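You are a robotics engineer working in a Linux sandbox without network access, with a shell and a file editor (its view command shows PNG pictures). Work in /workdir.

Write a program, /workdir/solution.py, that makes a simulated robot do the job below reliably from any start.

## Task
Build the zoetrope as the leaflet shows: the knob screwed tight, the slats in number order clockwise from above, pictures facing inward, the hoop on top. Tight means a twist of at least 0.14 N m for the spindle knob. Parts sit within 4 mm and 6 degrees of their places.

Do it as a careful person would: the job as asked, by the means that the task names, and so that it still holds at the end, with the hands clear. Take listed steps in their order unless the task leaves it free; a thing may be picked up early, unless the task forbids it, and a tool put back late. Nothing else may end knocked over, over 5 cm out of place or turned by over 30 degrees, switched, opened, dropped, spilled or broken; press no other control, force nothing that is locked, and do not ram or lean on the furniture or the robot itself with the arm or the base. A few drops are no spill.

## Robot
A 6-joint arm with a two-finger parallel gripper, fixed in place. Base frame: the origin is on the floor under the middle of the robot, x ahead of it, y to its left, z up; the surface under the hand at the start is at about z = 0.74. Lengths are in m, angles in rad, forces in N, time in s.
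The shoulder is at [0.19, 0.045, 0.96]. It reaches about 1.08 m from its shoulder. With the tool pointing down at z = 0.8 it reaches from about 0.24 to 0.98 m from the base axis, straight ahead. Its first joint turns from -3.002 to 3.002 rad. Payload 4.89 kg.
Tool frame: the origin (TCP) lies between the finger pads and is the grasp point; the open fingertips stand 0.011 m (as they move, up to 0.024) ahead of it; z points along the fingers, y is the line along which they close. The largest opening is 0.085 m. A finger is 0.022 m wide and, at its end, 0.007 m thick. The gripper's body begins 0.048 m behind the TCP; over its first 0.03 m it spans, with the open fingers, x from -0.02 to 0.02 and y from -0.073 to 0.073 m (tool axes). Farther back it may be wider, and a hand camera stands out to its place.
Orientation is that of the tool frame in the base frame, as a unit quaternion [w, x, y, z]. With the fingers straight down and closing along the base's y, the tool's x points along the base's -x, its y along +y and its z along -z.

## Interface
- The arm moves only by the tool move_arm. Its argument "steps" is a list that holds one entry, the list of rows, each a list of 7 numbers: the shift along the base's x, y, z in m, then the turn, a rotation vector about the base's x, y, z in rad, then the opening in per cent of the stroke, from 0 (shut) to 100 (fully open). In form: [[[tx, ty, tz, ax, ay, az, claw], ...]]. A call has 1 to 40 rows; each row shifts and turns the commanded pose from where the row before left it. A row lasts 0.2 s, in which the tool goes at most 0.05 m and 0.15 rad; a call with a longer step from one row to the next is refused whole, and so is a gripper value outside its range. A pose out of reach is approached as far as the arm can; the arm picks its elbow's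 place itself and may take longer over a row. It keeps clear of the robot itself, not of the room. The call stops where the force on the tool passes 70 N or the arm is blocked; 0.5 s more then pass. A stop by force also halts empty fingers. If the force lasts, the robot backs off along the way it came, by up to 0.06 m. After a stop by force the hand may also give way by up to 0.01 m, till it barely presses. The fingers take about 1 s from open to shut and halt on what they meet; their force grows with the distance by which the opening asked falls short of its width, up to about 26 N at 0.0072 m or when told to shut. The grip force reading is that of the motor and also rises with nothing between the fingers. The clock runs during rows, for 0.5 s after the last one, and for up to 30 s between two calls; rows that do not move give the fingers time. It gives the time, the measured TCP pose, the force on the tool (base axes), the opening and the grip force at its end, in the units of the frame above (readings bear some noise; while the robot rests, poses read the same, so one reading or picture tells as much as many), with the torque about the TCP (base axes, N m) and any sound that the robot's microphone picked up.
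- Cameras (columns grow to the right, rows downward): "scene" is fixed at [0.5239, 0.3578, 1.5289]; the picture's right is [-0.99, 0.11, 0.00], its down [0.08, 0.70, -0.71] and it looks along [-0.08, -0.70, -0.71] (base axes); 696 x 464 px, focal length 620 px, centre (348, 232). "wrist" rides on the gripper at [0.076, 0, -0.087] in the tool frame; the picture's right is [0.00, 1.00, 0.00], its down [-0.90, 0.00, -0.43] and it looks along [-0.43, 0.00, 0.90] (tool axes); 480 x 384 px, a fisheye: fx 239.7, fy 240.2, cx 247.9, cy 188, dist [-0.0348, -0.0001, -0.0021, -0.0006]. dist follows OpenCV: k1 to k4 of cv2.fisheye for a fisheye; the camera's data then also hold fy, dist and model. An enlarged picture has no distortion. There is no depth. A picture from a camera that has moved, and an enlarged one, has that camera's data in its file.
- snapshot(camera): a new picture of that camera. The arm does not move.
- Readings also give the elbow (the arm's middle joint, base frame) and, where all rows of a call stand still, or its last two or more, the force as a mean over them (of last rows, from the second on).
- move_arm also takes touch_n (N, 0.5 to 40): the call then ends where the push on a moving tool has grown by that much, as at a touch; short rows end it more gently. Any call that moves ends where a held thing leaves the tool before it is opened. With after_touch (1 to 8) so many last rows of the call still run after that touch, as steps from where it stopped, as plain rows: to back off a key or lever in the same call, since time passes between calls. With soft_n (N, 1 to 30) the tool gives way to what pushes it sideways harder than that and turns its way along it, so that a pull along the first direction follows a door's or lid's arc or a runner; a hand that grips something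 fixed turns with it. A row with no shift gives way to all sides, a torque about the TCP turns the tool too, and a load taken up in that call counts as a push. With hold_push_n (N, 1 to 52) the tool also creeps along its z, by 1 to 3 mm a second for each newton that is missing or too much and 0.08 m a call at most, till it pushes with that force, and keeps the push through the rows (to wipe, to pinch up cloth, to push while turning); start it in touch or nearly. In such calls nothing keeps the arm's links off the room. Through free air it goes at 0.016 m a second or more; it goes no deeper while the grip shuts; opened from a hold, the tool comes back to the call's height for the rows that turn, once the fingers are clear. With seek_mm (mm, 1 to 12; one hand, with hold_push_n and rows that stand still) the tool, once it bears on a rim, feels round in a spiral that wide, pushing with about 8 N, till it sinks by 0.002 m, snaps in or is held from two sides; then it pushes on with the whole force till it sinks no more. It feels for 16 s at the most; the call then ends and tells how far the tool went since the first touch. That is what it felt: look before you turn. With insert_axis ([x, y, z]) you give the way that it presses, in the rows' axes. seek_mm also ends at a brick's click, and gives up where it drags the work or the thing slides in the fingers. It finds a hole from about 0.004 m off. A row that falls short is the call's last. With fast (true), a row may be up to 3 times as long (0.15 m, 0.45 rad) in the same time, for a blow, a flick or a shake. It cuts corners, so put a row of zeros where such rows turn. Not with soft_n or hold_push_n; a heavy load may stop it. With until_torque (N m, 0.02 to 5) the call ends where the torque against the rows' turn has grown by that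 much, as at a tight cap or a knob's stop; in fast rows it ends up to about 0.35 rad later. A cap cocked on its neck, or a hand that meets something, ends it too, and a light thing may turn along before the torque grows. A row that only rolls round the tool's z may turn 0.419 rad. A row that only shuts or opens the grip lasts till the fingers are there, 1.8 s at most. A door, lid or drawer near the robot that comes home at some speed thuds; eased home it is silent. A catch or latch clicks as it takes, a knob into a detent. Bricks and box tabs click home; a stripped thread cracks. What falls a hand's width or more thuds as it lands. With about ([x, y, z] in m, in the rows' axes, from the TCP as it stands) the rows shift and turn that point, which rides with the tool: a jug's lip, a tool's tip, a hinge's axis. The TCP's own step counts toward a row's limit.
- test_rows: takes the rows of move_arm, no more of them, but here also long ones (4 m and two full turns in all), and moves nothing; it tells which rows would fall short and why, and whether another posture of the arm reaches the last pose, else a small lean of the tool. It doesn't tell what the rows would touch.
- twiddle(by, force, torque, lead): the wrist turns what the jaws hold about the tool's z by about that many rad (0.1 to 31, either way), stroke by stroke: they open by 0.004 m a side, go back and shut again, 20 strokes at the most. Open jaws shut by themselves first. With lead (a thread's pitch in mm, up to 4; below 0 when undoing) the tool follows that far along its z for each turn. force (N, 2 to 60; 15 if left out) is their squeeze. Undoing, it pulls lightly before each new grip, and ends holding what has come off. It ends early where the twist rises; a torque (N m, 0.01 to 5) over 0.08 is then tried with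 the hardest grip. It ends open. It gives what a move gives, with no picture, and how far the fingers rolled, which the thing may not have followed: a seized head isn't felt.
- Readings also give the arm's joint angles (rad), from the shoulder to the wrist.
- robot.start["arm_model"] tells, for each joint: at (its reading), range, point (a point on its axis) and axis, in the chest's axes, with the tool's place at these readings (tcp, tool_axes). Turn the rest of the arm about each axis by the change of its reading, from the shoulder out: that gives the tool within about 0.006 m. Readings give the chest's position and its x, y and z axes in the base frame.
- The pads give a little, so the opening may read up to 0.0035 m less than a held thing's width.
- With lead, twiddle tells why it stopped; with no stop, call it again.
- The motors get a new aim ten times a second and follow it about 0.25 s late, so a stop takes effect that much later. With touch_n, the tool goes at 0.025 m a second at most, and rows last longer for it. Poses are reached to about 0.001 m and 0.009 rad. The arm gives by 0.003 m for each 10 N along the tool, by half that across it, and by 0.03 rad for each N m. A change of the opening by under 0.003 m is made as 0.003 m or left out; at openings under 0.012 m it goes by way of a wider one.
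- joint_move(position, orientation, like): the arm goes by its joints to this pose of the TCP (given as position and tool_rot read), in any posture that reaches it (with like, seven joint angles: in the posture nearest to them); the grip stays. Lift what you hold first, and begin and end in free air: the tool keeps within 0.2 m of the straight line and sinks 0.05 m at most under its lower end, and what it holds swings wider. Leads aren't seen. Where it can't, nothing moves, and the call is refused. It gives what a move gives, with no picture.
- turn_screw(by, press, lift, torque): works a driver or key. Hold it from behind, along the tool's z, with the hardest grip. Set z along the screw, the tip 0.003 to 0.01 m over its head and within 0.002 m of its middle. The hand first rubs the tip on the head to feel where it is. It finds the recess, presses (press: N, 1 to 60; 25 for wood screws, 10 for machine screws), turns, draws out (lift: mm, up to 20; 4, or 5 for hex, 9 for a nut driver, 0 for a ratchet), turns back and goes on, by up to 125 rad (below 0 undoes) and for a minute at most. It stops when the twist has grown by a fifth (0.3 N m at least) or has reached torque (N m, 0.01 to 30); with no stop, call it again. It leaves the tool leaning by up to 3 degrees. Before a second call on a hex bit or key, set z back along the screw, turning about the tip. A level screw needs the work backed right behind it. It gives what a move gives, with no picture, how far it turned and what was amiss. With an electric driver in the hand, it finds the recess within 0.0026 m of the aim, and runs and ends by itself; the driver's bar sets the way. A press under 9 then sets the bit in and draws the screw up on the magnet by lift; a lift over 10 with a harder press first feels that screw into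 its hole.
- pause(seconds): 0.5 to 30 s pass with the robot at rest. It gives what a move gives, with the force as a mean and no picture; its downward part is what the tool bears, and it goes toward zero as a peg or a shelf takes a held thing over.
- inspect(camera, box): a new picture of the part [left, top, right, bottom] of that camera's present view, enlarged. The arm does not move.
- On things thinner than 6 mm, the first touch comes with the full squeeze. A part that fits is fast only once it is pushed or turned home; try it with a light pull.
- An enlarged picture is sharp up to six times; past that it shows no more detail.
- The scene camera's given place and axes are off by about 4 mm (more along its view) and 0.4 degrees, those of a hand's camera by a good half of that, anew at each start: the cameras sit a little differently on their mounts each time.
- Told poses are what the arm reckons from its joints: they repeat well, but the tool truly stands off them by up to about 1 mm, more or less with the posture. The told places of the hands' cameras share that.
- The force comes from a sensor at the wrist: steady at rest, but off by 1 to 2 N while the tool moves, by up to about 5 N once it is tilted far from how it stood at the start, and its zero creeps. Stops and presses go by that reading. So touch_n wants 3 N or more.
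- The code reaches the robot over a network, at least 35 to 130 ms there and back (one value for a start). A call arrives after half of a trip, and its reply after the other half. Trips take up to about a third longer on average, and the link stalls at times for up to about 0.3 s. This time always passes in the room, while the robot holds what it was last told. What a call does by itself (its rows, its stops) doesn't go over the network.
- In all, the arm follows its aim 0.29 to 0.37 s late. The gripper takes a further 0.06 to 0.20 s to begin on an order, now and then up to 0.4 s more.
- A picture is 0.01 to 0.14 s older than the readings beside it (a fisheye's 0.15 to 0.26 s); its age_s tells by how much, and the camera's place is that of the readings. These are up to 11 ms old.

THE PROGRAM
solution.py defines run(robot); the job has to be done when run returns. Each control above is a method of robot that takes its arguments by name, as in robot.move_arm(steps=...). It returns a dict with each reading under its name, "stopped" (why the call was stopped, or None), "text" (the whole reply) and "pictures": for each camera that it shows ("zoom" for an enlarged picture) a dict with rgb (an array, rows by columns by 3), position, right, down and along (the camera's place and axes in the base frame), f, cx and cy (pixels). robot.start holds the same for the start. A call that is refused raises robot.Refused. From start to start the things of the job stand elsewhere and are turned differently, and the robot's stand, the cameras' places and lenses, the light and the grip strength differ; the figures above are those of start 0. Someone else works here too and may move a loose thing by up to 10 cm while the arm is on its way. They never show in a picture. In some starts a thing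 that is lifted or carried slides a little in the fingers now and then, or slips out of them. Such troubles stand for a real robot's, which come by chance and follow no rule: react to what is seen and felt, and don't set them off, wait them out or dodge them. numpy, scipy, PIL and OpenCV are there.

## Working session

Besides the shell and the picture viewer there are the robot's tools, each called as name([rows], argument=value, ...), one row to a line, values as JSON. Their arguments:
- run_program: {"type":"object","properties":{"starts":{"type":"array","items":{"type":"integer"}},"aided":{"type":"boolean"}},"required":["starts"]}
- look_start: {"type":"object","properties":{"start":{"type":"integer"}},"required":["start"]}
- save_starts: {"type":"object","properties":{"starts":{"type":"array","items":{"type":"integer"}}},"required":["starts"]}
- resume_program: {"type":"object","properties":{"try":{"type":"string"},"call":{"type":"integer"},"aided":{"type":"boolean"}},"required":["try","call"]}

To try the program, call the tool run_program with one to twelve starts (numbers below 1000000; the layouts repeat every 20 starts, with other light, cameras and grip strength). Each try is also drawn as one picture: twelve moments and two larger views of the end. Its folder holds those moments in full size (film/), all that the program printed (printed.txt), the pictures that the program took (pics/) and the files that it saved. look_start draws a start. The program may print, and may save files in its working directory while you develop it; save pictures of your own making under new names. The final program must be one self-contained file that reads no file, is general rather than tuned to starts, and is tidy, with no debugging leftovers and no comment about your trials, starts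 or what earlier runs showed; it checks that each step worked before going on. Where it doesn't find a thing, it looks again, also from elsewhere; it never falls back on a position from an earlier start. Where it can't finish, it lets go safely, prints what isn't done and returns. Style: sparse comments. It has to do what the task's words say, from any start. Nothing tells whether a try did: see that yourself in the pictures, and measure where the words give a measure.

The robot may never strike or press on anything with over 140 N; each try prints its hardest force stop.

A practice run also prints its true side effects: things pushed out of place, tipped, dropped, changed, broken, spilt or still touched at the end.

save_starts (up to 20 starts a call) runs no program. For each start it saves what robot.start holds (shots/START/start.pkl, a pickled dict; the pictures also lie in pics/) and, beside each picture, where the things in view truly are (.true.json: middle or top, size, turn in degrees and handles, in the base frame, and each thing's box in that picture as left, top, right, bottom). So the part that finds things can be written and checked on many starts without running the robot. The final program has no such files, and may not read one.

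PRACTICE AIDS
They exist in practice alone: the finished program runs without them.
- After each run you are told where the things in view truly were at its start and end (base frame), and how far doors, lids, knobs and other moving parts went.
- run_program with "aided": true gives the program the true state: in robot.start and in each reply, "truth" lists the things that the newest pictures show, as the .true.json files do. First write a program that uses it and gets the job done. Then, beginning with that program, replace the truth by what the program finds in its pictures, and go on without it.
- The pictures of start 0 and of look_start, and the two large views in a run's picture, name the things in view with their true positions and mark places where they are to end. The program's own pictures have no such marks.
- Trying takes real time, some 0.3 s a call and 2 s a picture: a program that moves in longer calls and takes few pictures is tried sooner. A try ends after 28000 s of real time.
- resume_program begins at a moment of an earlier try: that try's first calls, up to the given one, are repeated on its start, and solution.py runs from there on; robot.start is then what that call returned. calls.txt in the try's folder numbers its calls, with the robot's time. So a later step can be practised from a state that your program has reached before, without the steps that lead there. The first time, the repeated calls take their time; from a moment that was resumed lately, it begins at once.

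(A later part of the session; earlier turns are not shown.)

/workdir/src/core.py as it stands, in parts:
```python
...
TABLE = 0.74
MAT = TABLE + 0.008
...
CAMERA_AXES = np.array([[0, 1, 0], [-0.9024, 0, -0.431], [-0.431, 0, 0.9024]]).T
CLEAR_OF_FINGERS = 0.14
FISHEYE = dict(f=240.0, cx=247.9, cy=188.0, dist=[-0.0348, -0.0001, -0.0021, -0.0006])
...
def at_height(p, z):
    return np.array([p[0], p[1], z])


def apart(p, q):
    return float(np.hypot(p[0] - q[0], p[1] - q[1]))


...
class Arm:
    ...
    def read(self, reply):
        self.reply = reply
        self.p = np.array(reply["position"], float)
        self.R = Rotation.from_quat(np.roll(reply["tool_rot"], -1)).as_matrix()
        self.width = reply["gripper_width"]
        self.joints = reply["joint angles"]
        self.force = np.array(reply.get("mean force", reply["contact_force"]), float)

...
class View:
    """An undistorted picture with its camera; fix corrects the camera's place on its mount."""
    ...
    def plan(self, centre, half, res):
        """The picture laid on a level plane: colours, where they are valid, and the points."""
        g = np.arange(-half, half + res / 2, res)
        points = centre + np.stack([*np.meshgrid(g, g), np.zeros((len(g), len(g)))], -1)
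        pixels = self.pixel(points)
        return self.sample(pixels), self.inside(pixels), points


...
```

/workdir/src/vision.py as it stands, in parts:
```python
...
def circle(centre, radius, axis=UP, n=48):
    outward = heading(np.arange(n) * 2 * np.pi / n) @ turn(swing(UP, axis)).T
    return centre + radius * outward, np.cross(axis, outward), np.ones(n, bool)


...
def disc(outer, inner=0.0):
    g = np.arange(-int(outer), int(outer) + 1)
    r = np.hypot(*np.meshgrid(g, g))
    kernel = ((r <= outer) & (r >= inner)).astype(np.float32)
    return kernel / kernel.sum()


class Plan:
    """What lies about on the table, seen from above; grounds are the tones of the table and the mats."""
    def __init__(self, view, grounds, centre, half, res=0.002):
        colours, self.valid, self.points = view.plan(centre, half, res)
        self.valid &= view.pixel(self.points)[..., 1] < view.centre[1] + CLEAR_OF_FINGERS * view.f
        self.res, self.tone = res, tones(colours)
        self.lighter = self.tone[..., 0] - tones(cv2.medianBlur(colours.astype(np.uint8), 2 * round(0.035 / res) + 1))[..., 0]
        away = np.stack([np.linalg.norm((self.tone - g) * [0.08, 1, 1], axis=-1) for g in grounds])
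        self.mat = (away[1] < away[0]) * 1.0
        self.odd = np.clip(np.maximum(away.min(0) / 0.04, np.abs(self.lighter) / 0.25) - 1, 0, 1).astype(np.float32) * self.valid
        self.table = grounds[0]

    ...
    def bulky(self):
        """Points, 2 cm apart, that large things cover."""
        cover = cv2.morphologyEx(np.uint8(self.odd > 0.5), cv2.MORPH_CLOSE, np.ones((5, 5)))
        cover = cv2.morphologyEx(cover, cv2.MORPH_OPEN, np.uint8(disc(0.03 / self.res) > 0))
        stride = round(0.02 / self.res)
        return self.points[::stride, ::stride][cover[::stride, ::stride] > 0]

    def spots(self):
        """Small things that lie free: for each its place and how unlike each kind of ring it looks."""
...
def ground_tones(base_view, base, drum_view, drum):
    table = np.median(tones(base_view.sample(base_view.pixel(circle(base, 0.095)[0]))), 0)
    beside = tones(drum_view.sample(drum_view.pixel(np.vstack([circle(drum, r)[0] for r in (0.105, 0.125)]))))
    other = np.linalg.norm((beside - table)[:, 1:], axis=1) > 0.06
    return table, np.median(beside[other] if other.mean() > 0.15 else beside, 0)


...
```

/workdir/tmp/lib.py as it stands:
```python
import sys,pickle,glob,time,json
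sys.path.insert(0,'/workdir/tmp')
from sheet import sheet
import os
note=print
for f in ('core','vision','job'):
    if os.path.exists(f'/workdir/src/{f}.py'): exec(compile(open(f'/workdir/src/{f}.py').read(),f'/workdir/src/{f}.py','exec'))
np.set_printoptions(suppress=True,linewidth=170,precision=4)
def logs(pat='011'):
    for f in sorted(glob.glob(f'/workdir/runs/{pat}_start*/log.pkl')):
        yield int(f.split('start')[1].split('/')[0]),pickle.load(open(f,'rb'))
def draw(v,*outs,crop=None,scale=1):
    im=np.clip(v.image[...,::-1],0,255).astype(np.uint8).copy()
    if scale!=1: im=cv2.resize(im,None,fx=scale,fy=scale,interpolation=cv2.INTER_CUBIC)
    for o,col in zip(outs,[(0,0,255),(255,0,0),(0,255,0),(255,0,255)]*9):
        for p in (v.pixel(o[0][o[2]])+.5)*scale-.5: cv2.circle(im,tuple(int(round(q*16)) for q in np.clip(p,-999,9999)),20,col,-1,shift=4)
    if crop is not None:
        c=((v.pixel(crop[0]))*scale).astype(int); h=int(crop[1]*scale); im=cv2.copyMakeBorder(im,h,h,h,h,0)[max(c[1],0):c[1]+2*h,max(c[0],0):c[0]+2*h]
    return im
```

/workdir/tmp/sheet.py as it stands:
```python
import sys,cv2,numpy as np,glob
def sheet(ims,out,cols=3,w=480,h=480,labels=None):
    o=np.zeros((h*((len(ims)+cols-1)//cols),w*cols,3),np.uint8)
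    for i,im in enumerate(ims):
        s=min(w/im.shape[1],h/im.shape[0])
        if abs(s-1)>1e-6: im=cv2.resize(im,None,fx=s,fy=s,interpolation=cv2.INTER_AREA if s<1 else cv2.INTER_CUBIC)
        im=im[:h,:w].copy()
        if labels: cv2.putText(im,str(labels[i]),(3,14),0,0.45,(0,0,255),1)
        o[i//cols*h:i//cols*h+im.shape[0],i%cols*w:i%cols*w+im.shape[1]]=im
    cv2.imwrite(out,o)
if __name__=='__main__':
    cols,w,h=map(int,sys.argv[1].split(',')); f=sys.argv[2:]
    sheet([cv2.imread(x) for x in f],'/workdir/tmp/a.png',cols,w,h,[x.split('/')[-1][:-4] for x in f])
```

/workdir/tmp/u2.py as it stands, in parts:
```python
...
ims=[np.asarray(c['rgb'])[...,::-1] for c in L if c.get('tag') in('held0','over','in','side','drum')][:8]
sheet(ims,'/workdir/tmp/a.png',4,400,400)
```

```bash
            depth = min(kind.depth if abs(left) < 0.3 else 0.005, (centre[2] - floor - 0.001 - 0.011 * abs(np.sin(lean))) / np.cos(lean))
            p = centre - (fingertip(2 * kind.radius) - depth) * R[:, 2]
            cost = 3 * self.crowding(p, R) + 20 * plans[0].at(odd, centre + pads @ R.T).mean() * (kind is not COLUMN or axis[2] < 0.9)
            if -0.7 < left < 1.2:
                options.append((cost + 2 * abs(left) + 0.03 * abs(self.arm.wrist(p, R)), p, R, end))
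        for cost, p, R, end in sorted(options, key=lambda o: o[0]):
            if self.arm.reaches((at_height(p, CLOSE_UP), R), (p, R)):
                note('grasp', round(cost, 2), 'yaw', round(yaw_and_tilt(R)[0], 2), 'lean', round(np.arcsin(R[2, 0]), 2), 'crowd', round(self.crowding(p, R), 2))  #DEV
                return p, R, end
        raise Trouble("there is no way to grip it")

    def over_spindle(self, grip, yaw, height):
        """The pose that holds a thing upright on the spindle's line; grip is its lowest middle and its axis in the tool frame."""
        R = down(yaw, np.arctan2(grip[1][0], -grip[1][2]))
        R = turn(swing(R @ grip[1], UP)) @ R
        return at_height(self.base, height) - R @ grip[0], R

    def carry_over(self, grip, height, seat):
        """Brings what is held over the spindle, turned the way that leaves the hand most room."""
        def cost(yaw):
            p, R = self.over_spindle(grip, yaw, seat)
            return self.crowding(p, R) + 0.2 * abs(self.arm.wrist(p, R)) + 0.1 * abs(self.arm.wrist(p, R) - self.arm.joints[-1])

        for yaw in sorted(np.arange(24) * np.pi / 12, key=cost):
            p, R = self.over_spindle(grip, yaw, height)
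            poses = self.route(p, R, p[2])
            if poses and self.arm.reaches(*poses, self.over_spindle(grip, yaw, seat)):
                self.move(*poses, rest=2)
                self.check_held()
                return yaw
        raise Trouble("the arm cannot bring it over the spindle")

    def in_hand(self, point, axis, pose=None):
        p, R = pose or (self.arm.p, self.arm.R)
        return (point - p) @ R, axis @ R

    def in_room(self, grip):
        return self.arm.p + self.arm.R @ grip[0], self.arm.R @ grip[1]

    def thread(self, grip, yaw, seat, slack):
        """Slides what is held down the spindle, as far as the palm lets it."""
        self.move(self.over_spindle(grip, yaw, SPINDLE_TIP + 0.005))
        lean = np.arccos(-grip[1][2])
        room = min(0.075, 0.047 / np.cos(lean)) - grip[0] @ grip[1]
        self.lower(*self.over_spindle(grip, yaw, max(seat + 0.0005, SPINDLE_TIP - room)), ROUND_ABOUT, slack)

    def fetch_ring(self, kind, seat):
        """Takes a ring and slides it onto the spindle; the fingers still hold it."""
        centre, axis, views = self.find(kind)
        p, R, axis = self.choose_grasp(kind, centre, axis, views)
        self.spots.append(Spot(centre, {k: 0 if k is kind else 99 for k in [*LOOKS, None]}))
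        gripped = self.take(p, R, 2 * kind.radius + 0.009, 2 * kind.radius, CLOSE_UP)
        foot, axis = self.in_hand(centre - kind.height / 2 * axis, axis, gripped)
        grip = foot * [1, 0, 1], unit(axis * [1, 0, 1])
        yaw = self.carry_over(grip, SPINDLE_TIP + 0.02, seat)
        foot, axis = self.in_room(grip)
        centre = foot + kind.height / 2 * axis
        view = self.look(around(centre, 0.035), around(at_height(self.base, SPINDLE_TIP), 0.01))
        centre = centre + search([view], lambda _: ring_outline(kind, centre, axis, view.p), 0.005, 0.0005)[1]
        centre, seen_axis, share = fit_ring([view], kind, centre, axis, [0.001, 0.001, 0.0005, 0.02, 0.02])
        note('in hand', np.round((self.in_hand(centre - kind.height / 2 * seen_axis, axis)[0] - grip[0]) * 1e3, 1), np.round(seen_axis @ self.arm.R - grip[1], 3), round(share, 2))  #DEV
        if share > 0.35:
            grip = self.in_hand(centre - kind.height / 2 * seen_axis, seen_axis)
        self.thread(grip, yaw, seat, 0.003 if kind is KNOB else 0.006)
        self.spots.pop()

    def check_ring(self, kind, seat):
        centre = at_height(self.base, seat + kind.height / 2)
        for side in (0, 1.5, -1.5):
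            self.move((at_height(self.base, SPINDLE_TIP + 0.045), down(bearing_of(self.base) + side)), rest=2)
            view = self.look(around(centre, 0.035))
            seen, _, share = fit_ring([view], kind, centre, UP, [0.0004, 0.0004, 0.003, 0.01, 0.01], (10, 6, 3, 2, 2))
            note('seat', np.round((seen - centre) * 1e3, 1), round(share, 2))  #DEV
            if share > 0.3 and abs(seen[2] - centre[2]) < 0.003:
                return
        note('SEAT CHECK FAILED')  #DEV

    def stack_ring(self, kind, seat):
        self.fetch_ring(kind, seat)
        self.release(SPINDLE_TIP + 0.045 - self.arm.p[2])
        self.check_ring(kind, seat)

    def stack_drum(self):
        centre, axis, _ = self.sight_drum()
        R = turn(swing(UP, axis)) @ down(bearing_of(centre))
        gripped = self.take(centre + (0.0015 + fingertip(2 * HUB_RADIUS)) * axis, R, 2 * HUB_RADIUS + 0.012, 2 * HUB_RADIUS, CLOSE_UP)
        foot, axis = self.in_hand(centre - DRUM_THICK * axis, axis, gripped)
        grip, seat = (foot * [1, 0, 1], axis), DRUM_FACE - DRUM_THICK
        yaw = self.carry_over(grip, SPINDLE_TIP + 0.02, seat)
        foot, axis = self.in_room(grip)
        view = self.look(around(foot + DRUM_THICK * axis, 0.09))
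        centre, axis, _, share = find_drum(view, foot + DRUM_THICK * axis, 0.006, axis, lambda yaw: self.unhidden(drum_outline(foot + DRUM_THICK * axis, yaw)[0], view))
        note('in hand', np.round((self.in_hand(centre - DRUM_THICK * axis, axis)[0] - grip[0]) * 1e3, 1), np.round(axis @ self.arm.R - grip[1], 3), round(share, 2))  #DEV
        if share > 0.5:
            grip = self.in_hand(centre - DRUM_THICK * axis, axis)
        self.thread(grip, yaw, seat, 0.005)
        self.release(0.1)
        self.drum = at_height(self.base, DRUM_FACE)
        centre, axis, self.yaw, share = find_drum(self.look(around(self.drum, 0.1)), self.drum, 0.002)
        note('drum on', np.round((centre - self.drum) * 1e3, 1), np.round(axis, 3), round(share, 2))  #DEV
        if share < 0.5 or np.linalg.norm(centre - self.drum) > 0.003:
            raise Trouble("the drum floor is not on its seat")

    def fingers(self):
        """A box round the fingers."""
        return self.arm.p - 0.025 * self.arm.R[:, 2], self.arm.R, np.array([0.013, self.arm.width / 2 + 0.025, 0.05])

    def unhidden(self, points, view):
        return ~hidden(points, view.p, [self.fingers()])

    def set_knob(self):
        self.fetch_ring(KNOB, KNOB_START)
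        self.release(0.004)

    def tighten_knob(self):
        arm, tips = self.arm, KNOB.height / 2 - KNOB.depth + fingertip(2 * KNOB.radius)
        R = down(bearing_of(self.base))
        self.move((at_height(self.base, arm.p[2]), R), (at_height(self.base, KNOB_START + tips), R), step=0.02)
        for _ in range(6):
            arm.read(self.robot.twiddle(by=25, force=15, torque=TWIST, lead=1.25))
            arm.aim, arm.claw = (arm.p, arm.R), 100 * arm.width / STROKE
            note('twiddle', arm.reply['fingers rolled'], arm.reply['stopped'], np.round(arm.p - at_height(self.base, tips), 4), arm.width)  #DEV
            if "torque asked for" in (arm.reply["stopped"] or ""):
                break
        else:
            raise Trouble("the knob does not come tight")
        arm.grip(2 * KNOB.radius + 0.012)
        self.move((at_height(arm.p, SPINDLE_TIP + 0.045), arm.R), step=0.02)
        self.check_ring(KNOB, KNOB_TIGHT)

    # The slats

    def face_rack(self, centre, facing, radius):
        """A picture of the slats from their picture side."""
        for back in (0.09, 0.14, 0.2):
            poses = self.route(at_height(centre + back * heading(facing), 1.03), down(facing + np.pi, -2.5 * (back - 0.09)), 0.98)
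            if poses:
                self.move(*poses, step=0.08, rest=2, opening=0.02)
                return self.look(around(at_height(centre, 0.793), radius))
        raise Trouble("the arm cannot face the rack")

    def read_rack(self):
        """Finds the rack and reads which number stands in which place."""
        near = self.rack[0] if self.rack else self.hoop + 0.1 * unit(self.hoop * [1, 1, 0])
        for tile in [near] + self.tiles(near):
            tile = at_height(tile, 0.79)
            score, centre, facing = rough_rack(Plan(self.overlook(tile, 0.36), self.grounds, tile, 0.4))
            note('rough rack', round(score, 2), centre, round(facing, 2))  #DEV
            if score < 0.25:
                continue
            view, places = self.face_rack(centre, facing, 0.17), list(self.places.values()) if self.rack else list(range(12))
            centre, facing, slats = fit_rack(view, *search_rack(view, centre, facing, places), places)
            scores = np.array([number_scores(view, *slats[place][:2])[self.filled:] for place in places])
            rows, columns = linear_sum_assignment(-scores)
            note('rack', centre, round(facing, 3), np.round([s[2] for s in slats.values()], 1), columns + 1, np.round(scores[rows, columns].min(), 2))  #DEV
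            if np.median([slat[2] for slat in slats.values()]) > 0.6 and scores[rows, columns].mean() > 0.45:
                self.rack, self.places = (centre, facing), {self.filled + c: places[r] for r, c in zip(rows, columns)}
                outside = np.abs((self.tall - centre) @ slat_axes(facing))[:, :2] > [0.25, 0.13]
                self.tall = self.tall[outside.any(1)]
                return
        raise Trouble("the rack is not to be seen")

    def sight_slat(self):
        """The foot and the axes of the next slat, checked by its number."""
        for again in (False, True):
            if again or not self.rack:
                self.read_rack()
            view = self.face_rack(*self.rack, 0.17)
            *rack, slats = fit_rack(view, *self.rack, list(self.places.values()))
            foot, axes, share = slats[self.places[self.filled]]
            scores = number_scores(view, foot, axes)[self.filled:]
            note('slat', self.filled + 1, np.round(foot, 4), round(axes[:, 2] @ heading(rack[1]), 3), round(share, 2), round(scores[0], 2), np.round(scores[1:].max(initial=0), 2), np.round((rack[0] - self.rack[0])[:2] * 1e3, 1))  #DEV
            if share > 0.55 and scores[0] > max(0.35, scores.max() - 0.1):
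                self.rack = tuple(rack)
                return foot, slat_axes(rack[1])
        raise Trouble("it is not to be seen in the rack")

    @staticmethod
    def slat_pose(grip, foot, axes):
        """The pose that holds a slat so; grip is its foot and axes in the tool frame."""
        R = axes @ grip[1].T
        return foot - R @ grip[0], R

    def take_slat(self):
        foot, axes = self.sight_slat()
        slot, upright = slot_place(self.drum, self.yaw, self.filled)
        for lean, flip in [(lean, flip) for lean in (0, 0.2, -0.2, 0.35, -0.35, 0.5, -0.5) for flip in (0, np.pi)]:
            R = down(bearing_of(axes[:, 0]) + flip, lean)
            p = foot + (SLAT[2] - 0.012) * UP - 0.012 * R[:, 2]
            grip = (foot - p) @ R, R.T @ axes
            target, turned = self.slat_pose(grip, slot, upright)
            if abs(self.arm.wrist(target, turned)) < WRIST_RANGE - 0.12 and self.arm.reaches((p + 0.1 * UP, R), (p, R)):
                break
        else:
            raise Trouble("it is out of reach")
        self.move((p + 0.1 * UP, R), step=0.08)
        p1, R1 = self.take(p, R, 0.02, SLAT[1], 0)
        self.move((p + 0.1 * UP, R), step=0.03)
        note('lean', lean, round(flip))  #DEV
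        return (foot - p1) @ R1 * [1, 0, 1] + [0, grip[0][1], 0], grip[1]

    def set_slat(self):
        arm, grip = self.arm, self.take_slat()
        for _ in range(3):
            slot, upright = slot_place(self.drum, self.yaw, self.filled)
            p, R = self.slat_pose(grip, at_height(slot - 0.008 * upright[:, 1], SLAT_TOP + 0.015), upright)
            self.move((at_height(arm.p + 0.25 * (p - arm.p), p[2]), arm.aim[1]), (p, R), rest=2)
            self.check_held()
            foot, axes = arm.p + arm.R @ grip[0], arm.R @ grip[1]
            view = self.look(around(self.drum, 0.085), around(foot, 0.02), foot + SLAT[2] * axes[:, 2])
            foot, axes, share = fit_held_slat(view, foot, axes)
            if share > 0.5:
                grip = (foot - arm.p) @ arm.R, arm.R.T @ axes
            hub = self.drum + 0.018 * UP, np.eye(3), np.array([0.017, 0.017, 0.02])
            centre, yaw, found = sight_slots(view, self.drum, self.yaw, self.filled, [slat_box(foot, axes), hub, self.fingers()])
            note('slots', np.round((centre - self.drum) * 1e3, 2), round(wrap(yaw - self.yaw), 3), round(found, 2))  #DEV
            steady = abs(wrap(yaw - self.yaw)) < 0.15
            self.yaw = yaw if found > 0.5 else self.yaw
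            if found > 0.5 and steady:
                break
        else:
            raise Trouble("its slot is not clear")
        slot, upright = slot_place(centre, self.yaw, self.filled)
        self.insert(grip, slot, upright)
        self.release(0.05)
        del self.places[self.filled]
        self.filled += 1
        proud, share = fit_standing_slat(self.look(around(slot + SLAT[2] * UP, 0.03)), slot, upright)

    def insert(self, grip, slot, upright):
        """Lines the slat's foot up just over its slot and lowers it in, trying beside where it lands on the face."""
        arm, over = self.arm, slot + (SLOT_DEEP + 0.004) * UP
        p, R = self.slat_pose(grip, over, upright)
        self.move((at_height(p, arm.p[2]), R))
        arm.feel(p, R, 5)
        for across, inward in 0.001 * np.array([(0, 0), (0, 0.7), (0, -0.7), (0, 0), (0, 1.4), (0, -1.4), (1.5, 0), (-1.5, 0), (1.5, 0.7),
                                                (-1.5, -0.7), (1.5, -0.7), (-1.5, 0.7), (3, 0), (-3, 0)]):
            aim = over + upright @ [across, inward, 0]
            for _ in range(4):
                error = aim - arm.p - arm.R @ grip[0]
                if np.all(np.abs(error @ upright) < [0.0008, 0.0003, 0.002]):
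                    break
                self.move((arm.aim[0] + error, R), step=0.005)
            was = (arm.p + arm.R @ grip[0] - over) @ upright  #DEV
            arm.feel(arm.aim[0] + (slot[2] + 0.001 - (arm.p + arm.R @ grip[0])[2]) * UP, R, 4, 0.002)
            short = (arm.p + arm.R @ grip[0] - slot)[2]
            note('insert', np.round(was * 1e3, 2), np.round((arm.p + arm.R @ grip[0] - slot) @ upright * 1e3, 2), np.round(arm.force, 1))  #DEV
            self.check_held()
            if short < 0.004:
                return
            self.move((arm.aim[0] + (over[2] - slot[2] - short) * UP, R), step=0.005)
        raise Trouble("it does not go into its slot")

    # The hoop

    def sight_hoop(self):
        for tile in [None, self.hoop] + self.tiles(self.hoop):
            if tile is not None:
                hoops = self.find_large(self.overlook(tile, 0.24), tile, 0.3)[2]
                if not hoops:
                    continue
                self.hoop = hoops[0]
            view, top = self.overlook(self.hoop, 0.12, 0.97), at_height(self.hoop, MAT + HOOP_HEIGHT)
            top += search([view], lambda _: join(circle(top, HOOP_OUTER), circle(top, HOOP_INNER)), 0.03, 0.002)[1]
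            top, axis, share = fit_circle(view, top, UP, HOOP_OUTER, [0.005, 0.005, 0.004, 0.02, 0.02], (8, 4, 2, 2))
            note('hoop', top, np.round(axis, 3), round(share, 2))  #DEV
            if share > 0.6:
                self.hoop = top
                return top, axis
        raise Trouble("the hoop is not to be seen")

    def set_hoop(self):
        arm, (top, axis) = self.arm, self.sight_hoop()
        wall, seat = HOOP_OUTER - HOOP_INNER, SLAT_TOP + HOOP_LID
        for angle in sorted(np.arange(12) * np.pi / 6, key=lambda a: -apart(top + 0.08 * heading(a), self.rack[0])):
            R = turn(swing(UP, axis)) @ min((down(angle + s * np.pi / 2) for s in (1, -1)), key=lambda R: abs(arm.wrist(top, R)))
            p = top + turn(swing(UP, axis)) @ ((HOOP_OUTER - wall / 2) * heading(angle) + (fingertip(wall) + 0.0015 - HOOP_HEIGHT) * UP)
            poses = self.route(p, R, OVER_SPINDLE)
            if poses:
                break
        else:
            raise Trouble("the hoop is out of reach")
        grip = self.in_hand(top, axis, self.take(p, R, wall + 0.018, wall))
        yaw = self.carry_over(grip, seat + 0.035, seat)
        top, axis = self.in_room(grip)
        view = self.look(around(top, 0.095))
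        top, axis, share = fit_circle(view, top, axis, HOOP_OUTER, [0.004, 0.004, 0.004, 0.05, 0.05], (20, 10, 5, 3, 2))
        note('in hand', np.round((self.in_hand(top, axis)[0] - grip[0]) * 1e3, 1), np.round(axis @ self.arm.R - grip[1], 3), round(share, 2))  #DEV
        if share > 0.35:
            grip = self.in_hand(top, axis)
        self.move(self.over_spindle(grip, yaw, seat + 0.016))
        self.lower(*self.over_spindle(grip, yaw, seat), 1.5 * ROUND_ABOUT, 0.002, 4)
        self.release(0.04)
        due = at_height(self.base, seat)
        top, axis, share = fit_circle(self.overlook(due, 0.11, seat + 0.18), due, UP, HOOP_OUTER, [0.004, 0.004, 0.004, 0.05, 0.05], (12, 6, 3, 2))
        note('hoop on', np.round((top - due) * 1e3, 1), np.round(axis, 3), round(share, 2))  #DEV


KNOB_START, KNOB_TIGHT = 0.8505, 0.8425


def run(robot):
    job = Job(robot)
    steps = [("finding the parts", job.get_bearings),
             ("the column", lambda: job.stack_ring(COLUMN, 0.7575)),
             ("the lower collar", lambda: job.stack_ring(COLLAR, 0.7875)),
             ("the bearing", lambda: job.stack_ring(BEARING, 0.7955)),
             ("the drum floor", job.stack_drum),
             ("the upper collar", lambda: job.stack_ring(COLLAR, 0.834)),
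             ("the knob", job.set_knob),
             ("tightening the knob", job.tighten_knob),
             *[(f"slat {n}", job.set_slat) for n in range(1, 13)],
             ("the hoop", job.set_hoop)]
    steps = dev_steps(job, steps)  #DEV
    for i, (name, step) in enumerate(steps):
        for _ in range(4):
            try:
                note('==', name, round(job.arm.reply['clock']))  #DEV
                step()
                break
            except (Trouble, robot.Refused) as trouble:
                print(f"Trouble with {name}: {trouble}")
                job.let_go()
        else:
            print("Not done:", ", ".join(name for name, _ in steps[i:]))
            return
    print("The zoetrope is built.")
E
cat > src/dev.py <<'E'
import pickle,time
np.set_printoptions(suppress=True,linewidth=200,precision=4)
_LOG=[]; _N=[0,0]; _T0=time.time()
def note(*a):
    _LOG.append(f'[c{_N[0]} p{_N[1]}] '+' '.join(str(x) for x in a)); open('notes.txt','a').write(_LOG[-1]+'\n')
class _Robot:
    def __init__(s,r): s.r=r; s.start=r.start; s.Refused=r.Refused
    def __getattr__(s,k):
        f=getattr(s.r,k)
        def g(**a):
            _N[0]+=1; o=f(**a); _N[1]+=k in('inspect','snapshot')
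            if o.get('stopped') and 'touch_n' not in a and k!='twiddle': note('STOPPED',k,o['stopped'])
            return o
        return g
def dev_steps(job,steps):
    job.robot=job.arm.robot=_Robot(job.robot); out=[]
    if STATE:
        import base64; d=pickle.loads(base64.b64decode(STATE)); d['spots']=[Spot(p,{(None if k is None else [x for x in LOOKS if x.name==k][0]):v for k,v in c.items()}) for p,c in d['spots']]; job.__dict__.update(d)
    for i,(n,f) in enumerate(steps):
        def g(f=f,i=i):
            d={k:v for k,v in job.__dict__.items() if k not in('robot','arm')}; d['spots']=[(s.place,{(k and k.name):v for k,v in s.costs.items()}) for s in d['spots']]
            pickle.dump(d,open(f'state{i}.pkl','wb')); f()
        if i in STEPS: out.append((n,g))
    return out
E
cat > build.sh <<'E'
#!/bin/bash
# ./build.sh final | ./build.sh [steps-expr [state.pkl]]
cd /workdir
if [ "$1" = final ]; then cat src/core.py src/vision.py src/job.py | grep -v '#DEV' > solution.py
else
 cat src/core.py src/vision.py src/job.py src/dev.py > solution.py
 echo "STEPS=${1:-range(99)}" >> solution.py
 if [ -n "$2" ]; then echo "STATE='$(base64 -w0 $2)'" >> solution.py; else echo "STATE=None" >> solution.py; fi
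fi
python3 -m py_compile solution.py && wc -l solution.py
E
chmod +x build.sh; sed -i "s/^import os$/import os\nnote=print/" tmp/lib.py; ./build.sh 'range(5)'
```

```text
1313 solution.py
```

run_program(starts=[0])

```text
start 0: the program ran to its end; ended at 225 s after 190 calls; force stops 0; side effects: none; picture: runs/015_start0/film.png
truly, at the start (base frame, m): wooden column middle [0.549, -0.38, 0.755], turned -127.0 degrees; brass collar middle [0.753, -0.141, 0.752], turned -176.0 degrees; ball bearing middle [0.761, -0.24, 0.752], turned 136.0 degrees; drum floor middle [0.548, -0.173, 0.762], turned -135.0 degrees; brass collar middle [0.336, -0.291, 0.744], turned -70.0 degrees; picture slat middle [0.286, -0.683, 0.793], turned -128.0 degrees; picture slat middle [0.27, -0.613, 0.793], turned -128.0 degrees; picture slat middle [0.231, -0.754, 0.793], turned -128.0 degrees; picture slat middle [0.16, -0.756, 0.793], turned -128.0 degrees; picture slat middle [0.215, -0.685, 0.793], turned -128.0 degrees; picture slat middle [0.258, -0.718, 0.793], turned -128.0 degrees; picture slat middle [0.297, -0.578, 0.793], turned -128.0 degrees; picture slat middle [0.313, -0.647, 0.793], turned -128.0 degrees; picture slat middle [0.187, -0.72, 0.793], turned -128.0 degrees; picture slat middle [0.203, -0.79, 0.793], turned -128.0 degrees; picture slat middle [0.242, -0.649, 0.793], turned -128.0 degrees
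truly, at the end (base frame, m): brass collar middle [0.753, -0.141, 0.752], turned -176.0 degrees; drum floor middle [0.403, -0.409, 0.819], turned -176.0 degrees; picture slat middle [0.286, -0.683, 0.793], turned -128.0 degrees; picture slat middle [0.27, -0.613, 0.793], turned -128.0 degrees; picture slat middle [0.231, -0.754, 0.793], turned -128.0 degrees; picture slat middle [0.16, -0.756, 0.793], turned -128.0 degrees; picture slat middle [0.215, -0.685, 0.793], turned -128.0 degrees; picture slat middle [0.258, -0.718, 0.793], turned -128.0 degrees; picture slat middle [0.297, -0.578, 0.793], turned -128.0 degrees; picture slat middle [0.313, -0.647, 0.793], turned -128.0 degrees; picture slat middle [0.187, -0.72, 0.793], turned -128.0 degrees; picture slat middle [0.203, -0.79, 0.793], turned -128.0 degrees; picture slat middle [0.242, -0.649, 0.793], turned -128.0 degrees; picture slat middle [0.341, -0.611, 0.793], turned -128.0 degrees; top hoop middle [0.108, -0.568, 0.755], turned -41.0 degrees; spindle knob middle [0.722, -0.349, 0.747], turned 157.0 degrees
Trouble with the bearing: it does not go home
Trouble with the drum floor: stopped in row 6: the held thing left the tool; the commanded pose is now the measured one
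The zoetrope is built.
```

```bash
cd /workdir
cut -c1-220 runs/015_start0/notes.txt; wc -l src/*.py | tail -20
```

```text
[c0 p0] == finding the parts 0
[c7 p3] spots [([0.422, -0.705], [22, 8, 3, 23]), ([0.356, -0.593], [5, 12, 36, 47]), ([0.536, -0.587], [23, 13, 7, 21]), ([0.548, -0.379], [4, 10, 21, 33]), ([0.718, -0.347], [21, 12, 4, 0]), ([0.338, -0.289], [34, 4, 1
[c7 p3] spots [([0.422, -0.705], [22, 8, 3, 23]), ([0.356, -0.593], [5, 12, 36, 47]), ([0.536, -0.587], [23, 13, 7, 21]), ([0.548, -0.379], [4, 10, 21, 33]), ([0.338, -0.289], [34, 4, 139, 147]), ([0.718, -0.343], [19, 1
[c10 p4] drum [array([ 0.5469, -0.1708,  0.763 ]), array([-0.0018, -0.0031,  1.    ]), np.float64(0.2583608569010987)] 0.9861111111111112
[c19 p8] fix [ 0.      0.0034 -0.002   0.0001 -0.0014 -0.0061] [ 0.4042 -0.4092  0.7482] [ 0.5487 -0.1718  0.7663] 1.0
[c19 p8] == the column 14
[c24 p10] examine [np.float64(0.84), np.float64(0.25), np.float64(0.35), np.float64(0.4)] [ 0.5504 -0.3787  0.7561] [-0.01  0.    1.  ]
[c25 p10] grasp 0.0 yaw -0.87 lean 0.0 crowd 0.0
[c29 p10] grip 0.0307 [-0.3  0.  -0.2] [ 0.2 -0.3  0.4]
[c34 p11] in hand [-0.2  1.2 -0.7] [ 0.003 -0.     0.   ] 0.72
[c36 p11] lower [0. 0. 0.] [ 0.4 -0.1 -0.1] [ 0.3 -0.1  0.2] True
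[c40 p12] seat [-0.   0.6  1.8] 0.6
[c40 p12] == the lower collar 39
[c45 p14] examine [np.float64(0.2), np.float64(0.95), np.float64(0.35), np.float64(0.37)] [ 0.3365 -0.2899  0.7463] [ 0.01 -0.    1.  ]
[c46 p14] grasp 0.02 yaw -1.92 lean 0.0 crowd 0.0
[c50 p14] grip 0.0237 [ 0.   0.2 -1.4] [-0.1 -0.3  0.4]
[c55 p15] in hand [-1.3  1.  -0.8] [-0.002  0.007  0.   ] 0.87
[c57 p15] lower [0. 0. 0.] [ 0.5 -0.2 -0.8] [-0.1 -0.5  0. ] True
[c61 p16] seat [0.7 0.3 1.3] 0.79
[c61 p16] == the bearing 64
[c66 p18] examine [np.float64(0.2), np.float64(0.29), np.float64(0.26), np.float64(0.25)] [ 0.4154 -0.7096  0.7564] [ 0.68 -0.69  0.25]
[c71 p20] examine [np.float64(0.25), np.float64(0.25), np.float64(0.39), np.float64(0.63)] [ 0.7223 -0.3476  0.7496] [-0.01  0.01  1.  ]
[c76 p22] examine [np.float64(0.17), np.float64(0.27), np.float64(0.23), np.float64(0.2)] [ 0.5315 -0.5932  0.7642] [-0.72  0.69  0.  ]
[c79 p23] spots [([0.356, -0.593], [5, 12, 36, 47]), ([0.722, -0.347], [18, 7, 1, 3]), ([0.762, -0.239], [44, 17, 9, 46]), ([0.754, -0.141], [18, 6, 1, 22])] 64
[c84 p25] examine [np.float64(0.23), np.float64(0.25), np.float64(0.37), np.float64(0.71)] [ 0.7228 -0.3478  0.7483] [-0.02  0.01  1.  ]
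[c89 p27] examine [np.float64(0.2), np.float64(0.94), np.float64(0.31), np.float64(0.42)] [ 0.7536 -0.1394  0.7542] [ 0. -0.  1.]
[c94 p29] examine [np.float64(0.23), np.float64(0.39), np.float64(0.87), np.float64(0.39)] [ 0.7617 -0.239   0.754 ] [-0.02 -0.    1.  ]
[c95 p29] grasp 0.02 yaw -0.0 lean 0.0 crowd 0.0
[c99 p29] grip 0.0269 [-0.8  0.5 -0.8] [ 0.1 -0.1  0.3]
[c104 p30] in hand [-0.3  1.2  0.1] [0.009 0.004 0.   ] 0.66
[c106 p30] lower [0. 0. 0.] [-0.8  0.4 62.1] [ 0.   0.  -0.8] False
[c108 p30] lower [1.5 0.  0. ] [ 1.   0.7 46.4] [-0.4 -1.3 -0.3] False
[c110 p30] lower [0.  1.5 0. ] [ 0.7  0.9 46.6] [-0.1 -0.1  0.5] False
[c112 p30] lower [-1.5  0.   0. ] [-0.9  0.3 46.6] [ 2.7 -2.4  0.2] False
[c114 p30] lower [-0.  -1.5  0. ] [-0.8 -0.8 46.1] [0.6 0.2 0.4] False
[c116 p30] lower [3. 0. 0.] [ 2.6 -0.6 46.6] [-0.2  0.3  0.6] False
[c118 p30] lower [2.1 2.1 0. ] [ 1.1  1.3 48.4] [-0.5 -3.9 -0.4] False
[c120 p30] lower [0. 3. 0.] [ 1.1  1.7 56.8] [-0.3 -5.  -3.2] False
[c122 p30] lower [-2.1  2.1  0. ] [-1.7  5.3 62.2] [ 0.1  0.  -0.4] False
[c124 p30] lower [-3.  0.  0.] [-3.  -0.2 62.1] [ 0.2 -0.2  0.4] False
[c126 p30] lower [-2.1 -2.1  0. ] [-1.6 -2.5 61.9] [0.3 0.  0.2] False
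[c128 p30] lower [-0. -3.  0.] [-0.7 -2.2 61.3] [ 1.   1.2 -1.2] False
[c130 p30] lower [ 2.1 -2.1  0. ] [ 1.6 -2.1 61.7] [ 0.3  0.  -0.3] False
[c135 p30] == the bearing 163
[c140 p32] examine [np.float64(0.23), np.float64(0.39), np.float64(0.91), np.float64(0.42)] [ 0.7626 -0.2394  0.7536] [-0.01 -0.    1.  ]
[c141 p32] grasp 0.02 yaw 0.17 lean 0.0 crowd 0.0
[c145 p32] grip 0.0282 [ 0.7 -1.1  0. ] [-0.2 -0.   0.4]
[c150 p33] in hand [ 0.3  1.1 -0. ] [0.01  0.006 0.   ] 0.73
[c152 p33] lower [0. 0. 0.] [ 0.9 -0.7  0.1] [ 0.3 -0.4  0.4] True
[c156 p34] seat [ 1.  -0.2  0.1] 0.71
[c156 p34] == the drum floor 188
[c159 p35] drum [array([ 0.5487, -0.1717,  0.7662]), array([-0.0005, -0.0001,  1.    ]), np.float64(0.263299121522622)] 0.9351851851851852
[c163 p35] grip 0.032 [-0.1  0.  -0.6] [-0.4 -0.7  0.2]
[c167 p35] STOPPED move_arm stopped in row 6: the held thing left the tool; the commanded pose is now the measured one
[c169 p35] == the drum floor 201
[c172 p36] drum [array([ 0.5517, -0.1718,  0.7662]), array([-0.0005,  0.0003,  1.    ]), np.float64(0.27604566313205625)] 0.9629629629629629
[c176 p36] grip 0.032 [-0.2 -0.1 -0.3] [-0.3 -0.3  0.3]
[c181 p37] in hand [1.6 1.1 0.3] [-0.002 -0.    -0.   ] 1.0
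[c183 p37] lower [0. 0. 0.] [ 0.4 -0.3 19.8] [-0.6  0.6 -1.6] False
[c185 p37] lower [1.5 0.  0. ] [ 0.5 -0.1 19.6] [-0.6  0.5 -1.9] False
[c187 p37] lower [0.  1.5 0. ] [ 0.1  1.2 -0.1] [-1.2 -2.6 -1.3] True
[c190 p38] drum on [0.1 1.2 0.3] [ 0. -0.  1.] 0.96
  252 src/core.py
   24 src/dev.py
   24 src/e1.py
   32 src/e2.py
   18 src/e3.py
   38 src/e4.py
   53 src/e5.py
   38 src/e6.py
    7 src/e7.py
   25 src/e8.py
   13 src/e9.py
   46 src/explib.py
  597 src/job.py
   37 src/vis0.py
  438 src/vision.py
 1642 total
```

View /workdir/runs/015_start0/film.png

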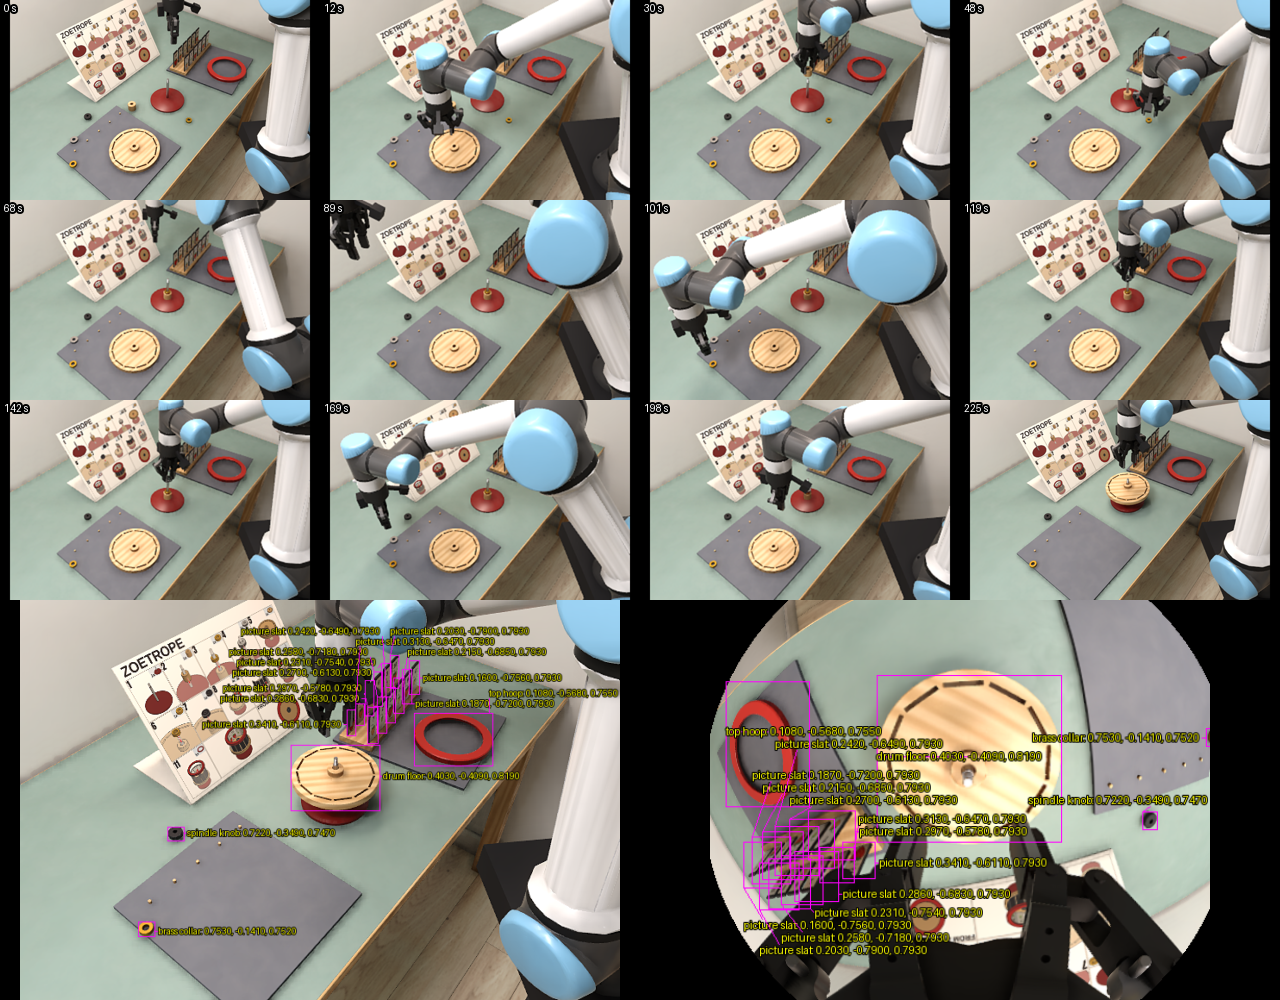

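```bash
cd /workdir && sed -n '163,170p' runs/015_start0/calls.txt | cut -c1-400; ls runs/015_start0/pics | head -8; cat >> tmp/lib.py <<'E'
import PIL.Image
def pics(run):
    return sorted(glob.glob(f'/workdir/runs/{run}/pics/*.png'))
def pic(run,n):
    f=[f for f in pics(run) if not os.path.basename(f).startswith('000')][n-1]; j=json.load(open(f[:-4]+'.json')); j['rgb']=np.array(PIL.Image.open(f).convert('RGB')); return j
def state(run,i): return pickle.load(open(f'/workdir/runs/{run}/state{i}.pkl','rb'))
E
cat > tmp/u4.py <<'E'
from lib import *
r='015_start0'; S=state(r,1); ims=[]
print(S['grounds'],pic(r,2).keys())
for n,c in((2,[0.47,-0.41]),(3,[0.67,-0.15])):
    v=View(pic(r,n)); P=Plan(v,S['grounds'],np.array([*c,0.752]),0.3)
    col=v.plan(np.array([*c,0.752]),0.3,0.002)[0][...,::-1].astype(np.uint8)*P.valid[...,None]
    im=np.uint8(P.odd*255)[...,None].repeat(3,2)
    for p in P.bulky(): cv2.circle(im,tuple(np.round((p-P.points[0,0])[:2]/0.002).astype(int)),2,(0,0,255),-1)
    ims+=[col,im]
    print([(np.round(p[:2],3),np.round(list(c.values()))) for p,c in P.spots() if min(c.values())<25])
sheet(ims,'tmp/a.png',4,400,400)
E
python3 tmp/u4.py
```

```text
163 195.5 s move_arm
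164 196.7 s move_arm
165 196.8 s test_rows
166 196.8 s test_rows
167 198.4 s move_arm
168 199.9 s move_arm
169 200.7 s move_arm
170 200.8 s test_rows
000_scene.json
000_scene.png
000_wrist.json
000_wrist.png
001_scene.json
001_scene.png
004_zoom.json
004_zoom.png
(array([ 5.3917, -0.0412,  0.0869], dtype=float32), array([ 5.0455,  0.0562, -0.0174], dtype=float32)) dict_keys(['position', 'right', 'down', 'along', 'f', 'cx', 'cy', 'age_s', 'rgb'])
[(array([ 0.416, -0.71 ]), array([23.,  8.,  3., 22.])), (array([ 0.356, -0.592]), array([ 5., 12., 36., 48.])), (array([ 0.536, -0.586]), array([23., 13.,  7., 21.])), (array([ 0.574, -0.556]), array([26., 24., 18., 25.])), (array([ 0.55 , -0.378]), array([ 5., 12., 22., 35.])), (array([ 0.718, -0.348]), array([21., 12.,  4.,  0.])), (array([ 0.338, -0.288]), array([ 39.,   4., 154., 163.])), (array([ 0.53 , -0.248]), array([13., 15., 22., 29.])), (array([ 0.5  , -0.234]), array([13., 18., 27., 34.])), (array([ 0.474, -0.2  ]), array([14., 20., 29., 35.]))]
[(array([ 0.718, -0.342]), array([19., 11.,  4.,  0.])), (array([ 0.524, -0.246]), array([14., 21., 30., 43.])), (array([ 0.57 , -0.246]), array([16., 21., 27., 40.])), (array([ 0.76 , -0.238]), array([29.,  9.,  2., 27.])), (array([ 0.49 , -0.226]), array([13., 20., 32., 45.])), (array([ 0.608, -0.22 ]), array([17., 22., 25., 36.])), (array([ 0.47 , -0.188]), array([12., 20., 37., 48.])), (array([ 0.624, -0.186]), array([15., 20., 30., 41.])), (array([ 0.624, -0.156]), array([16., 21., 28., 40.])), (array([ 0.47 , -0.154]), array([14., 20., 31., 43.])), (array([ 0.752, -0.138]), array([ 8.,  1., 27., 45.])), (array([ 0.492, -0.114]), array([14., 20., 32., 44.])), (array([ 0.602, -0.114]), array([16., 20., 27., 40.])), (array([ 0.528, -0.094]), array([13., 20., 35., 48.])), (array([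 0.564, -0.094]), array([16., 21., 27., 40.]))]
```

View /workdir/tmp/a.png

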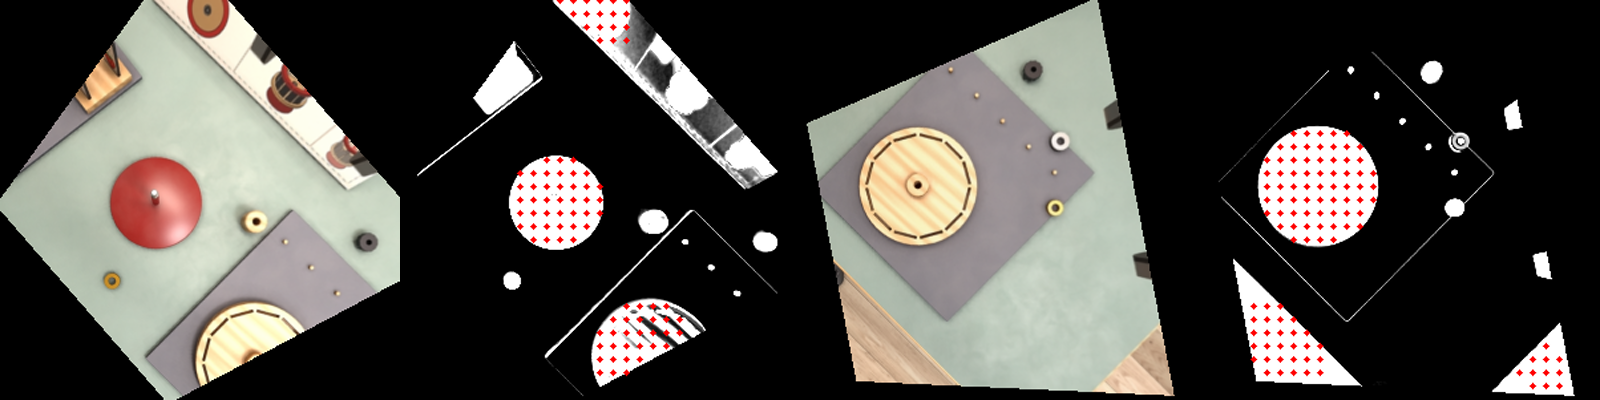

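```bash
cd /workdir && python3 - <<'E'
p='/workdir/src/vision.py'; s=open(p).read()
s=s.replace('''        away = np.stack([np.linalg.norm((self.tone - g) * [0.08, 1, 1], axis=-1) for g in grounds])
''','''        away = np.stack([np.linalg.norm((self.tone - g) * [0.08, 1, 1], axis=-1) + 0.5 * np.maximum(self.tone[..., 0] - g[0] - 0.2, 0)
                         for g in grounds])
''')
s=s.replace('''        cover = cv2.morphologyEx(np.uint8(self.odd > 0.5), cv2.MORPH_CLOSE, np.ones((5, 5)))
        cover = cv2.morphologyEx(cover, cv2.MORPH_OPEN, np.uint8(disc(0.03 / self.res) > 0))
        stride = round(0.02 / self.res)
        return self.points[::stride, ::stride][cover[::stride, ::stride] > 0]
''','''        kernel, stride = disc(0.04 / self.res), round(0.02 / self.res)
        odd, valid = (cv2.filter2D(np.float32(f), -1, kernel, borderType=cv2.BORDER_CONSTANT) for f in (self.odd, self.valid))
        return self.points[::stride, ::stride][((odd > 0.55 * valid) & self.valid)[::stride, ::stride]]
''')
open(p,'w').write(s)
p='/workdir/src/core.py'; s=open(p).read()
s=s.replace('CLEAR_OF_FINGERS = 0.14','CLEAR_OF_FINGERS = 0.08')
open(p,'w').write(s)
E
cat > tmp/u5.py <<'E'
from lib import *
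FIX=pickle.load(open('/workdir/tmp/fix.pkl','rb')); ims=[]
for s,L in logs():
    if s not in FIX: continue
    C=[c for c in L['pics'] if c['tag']=='survey']; V=[View(c,FIX[s]) for c in C]
    G=ground_tones(V[0],at_height(L['B'],TABLE),V[1],at_height(L['D'],MAT)); out=[]
    T=[np.array(t['centre']) for t in L['truth'] if t['name'] in('wooden column','brass collar','ball bearing')]+[L['K']]
    for v,c in zip(V,C):
        at=at_height(c['at'],0.752); P=Plan(v,G,at,0.3); col=v.plan(at,0.3,0.002)[0][...,::-1]*P.valid[...,None]
        im=np.uint8(col*(1-0.6*(1-P.odd[...,None]))); px=lambda p:tuple(np.round((p-P.points[0,0])[:2]/0.002).astype(int))
        for p in P.bulky(): cv2.circle(im,px(p),1,(0,0,255),-1)
        for p,k in P.spots():
            if min(k.values())<16 and apart(p,L['B'])>.08 and apart(p,L['D'])>.09:
                true=min(apart(p,t) for t in T)<0.015
                cv2.circle(im,px(p),11,(0,255,0) if true else (255,0,255),1); out.append(('T' if true else 'F')+str(round(min(k.values()))))
        ims.append(im)
    print(s,out)
sheet(ims,'tmp/a.png',5,300,300)
E
python3 tmp/u5.py
```

```text
22 ['F9', 'F7', 'F8', 'F8', 'T1', 'T1', 'T3', 'T3', 'T1']
24 ['F8', 'F8', 'T1', 'T6', 'T1', 'T0', 'T0', 'T0']
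26 ['F9', 'F7', 'F8', 'T1', 'F7', 'T0', 'T1', 'T1', 'T1']
29 ['F9', 'F7', 'T1', 'T5', 'T1', 'T1', 'T5', 'T3', 'F15', 'F6']
30 ['F8', 'F7', 'T1', 'T2', 'T1', 'T1', 'T2']
31 ['F5', 'F7', 'T6', 'T1', 'F7', 'F8', 'T1', 'T1', 'T3']
33 ['F4', 'F9', 'F7', 'F7', 'T4', 'F7', 'T1', 'T1', 'T2']
34 ['F9', 'T2', 'T0', 'T2', 'T1', 'T4', 'T2', 'F9']
37 ['F8', 'F7', 'T2', 'F9', 'T2', 'F1', 'T0', 'T2', 'T0', 'T5']
39 ['F8', 'T5', 'F7', 'T1', 'T0', 'T1', 'T2']
```

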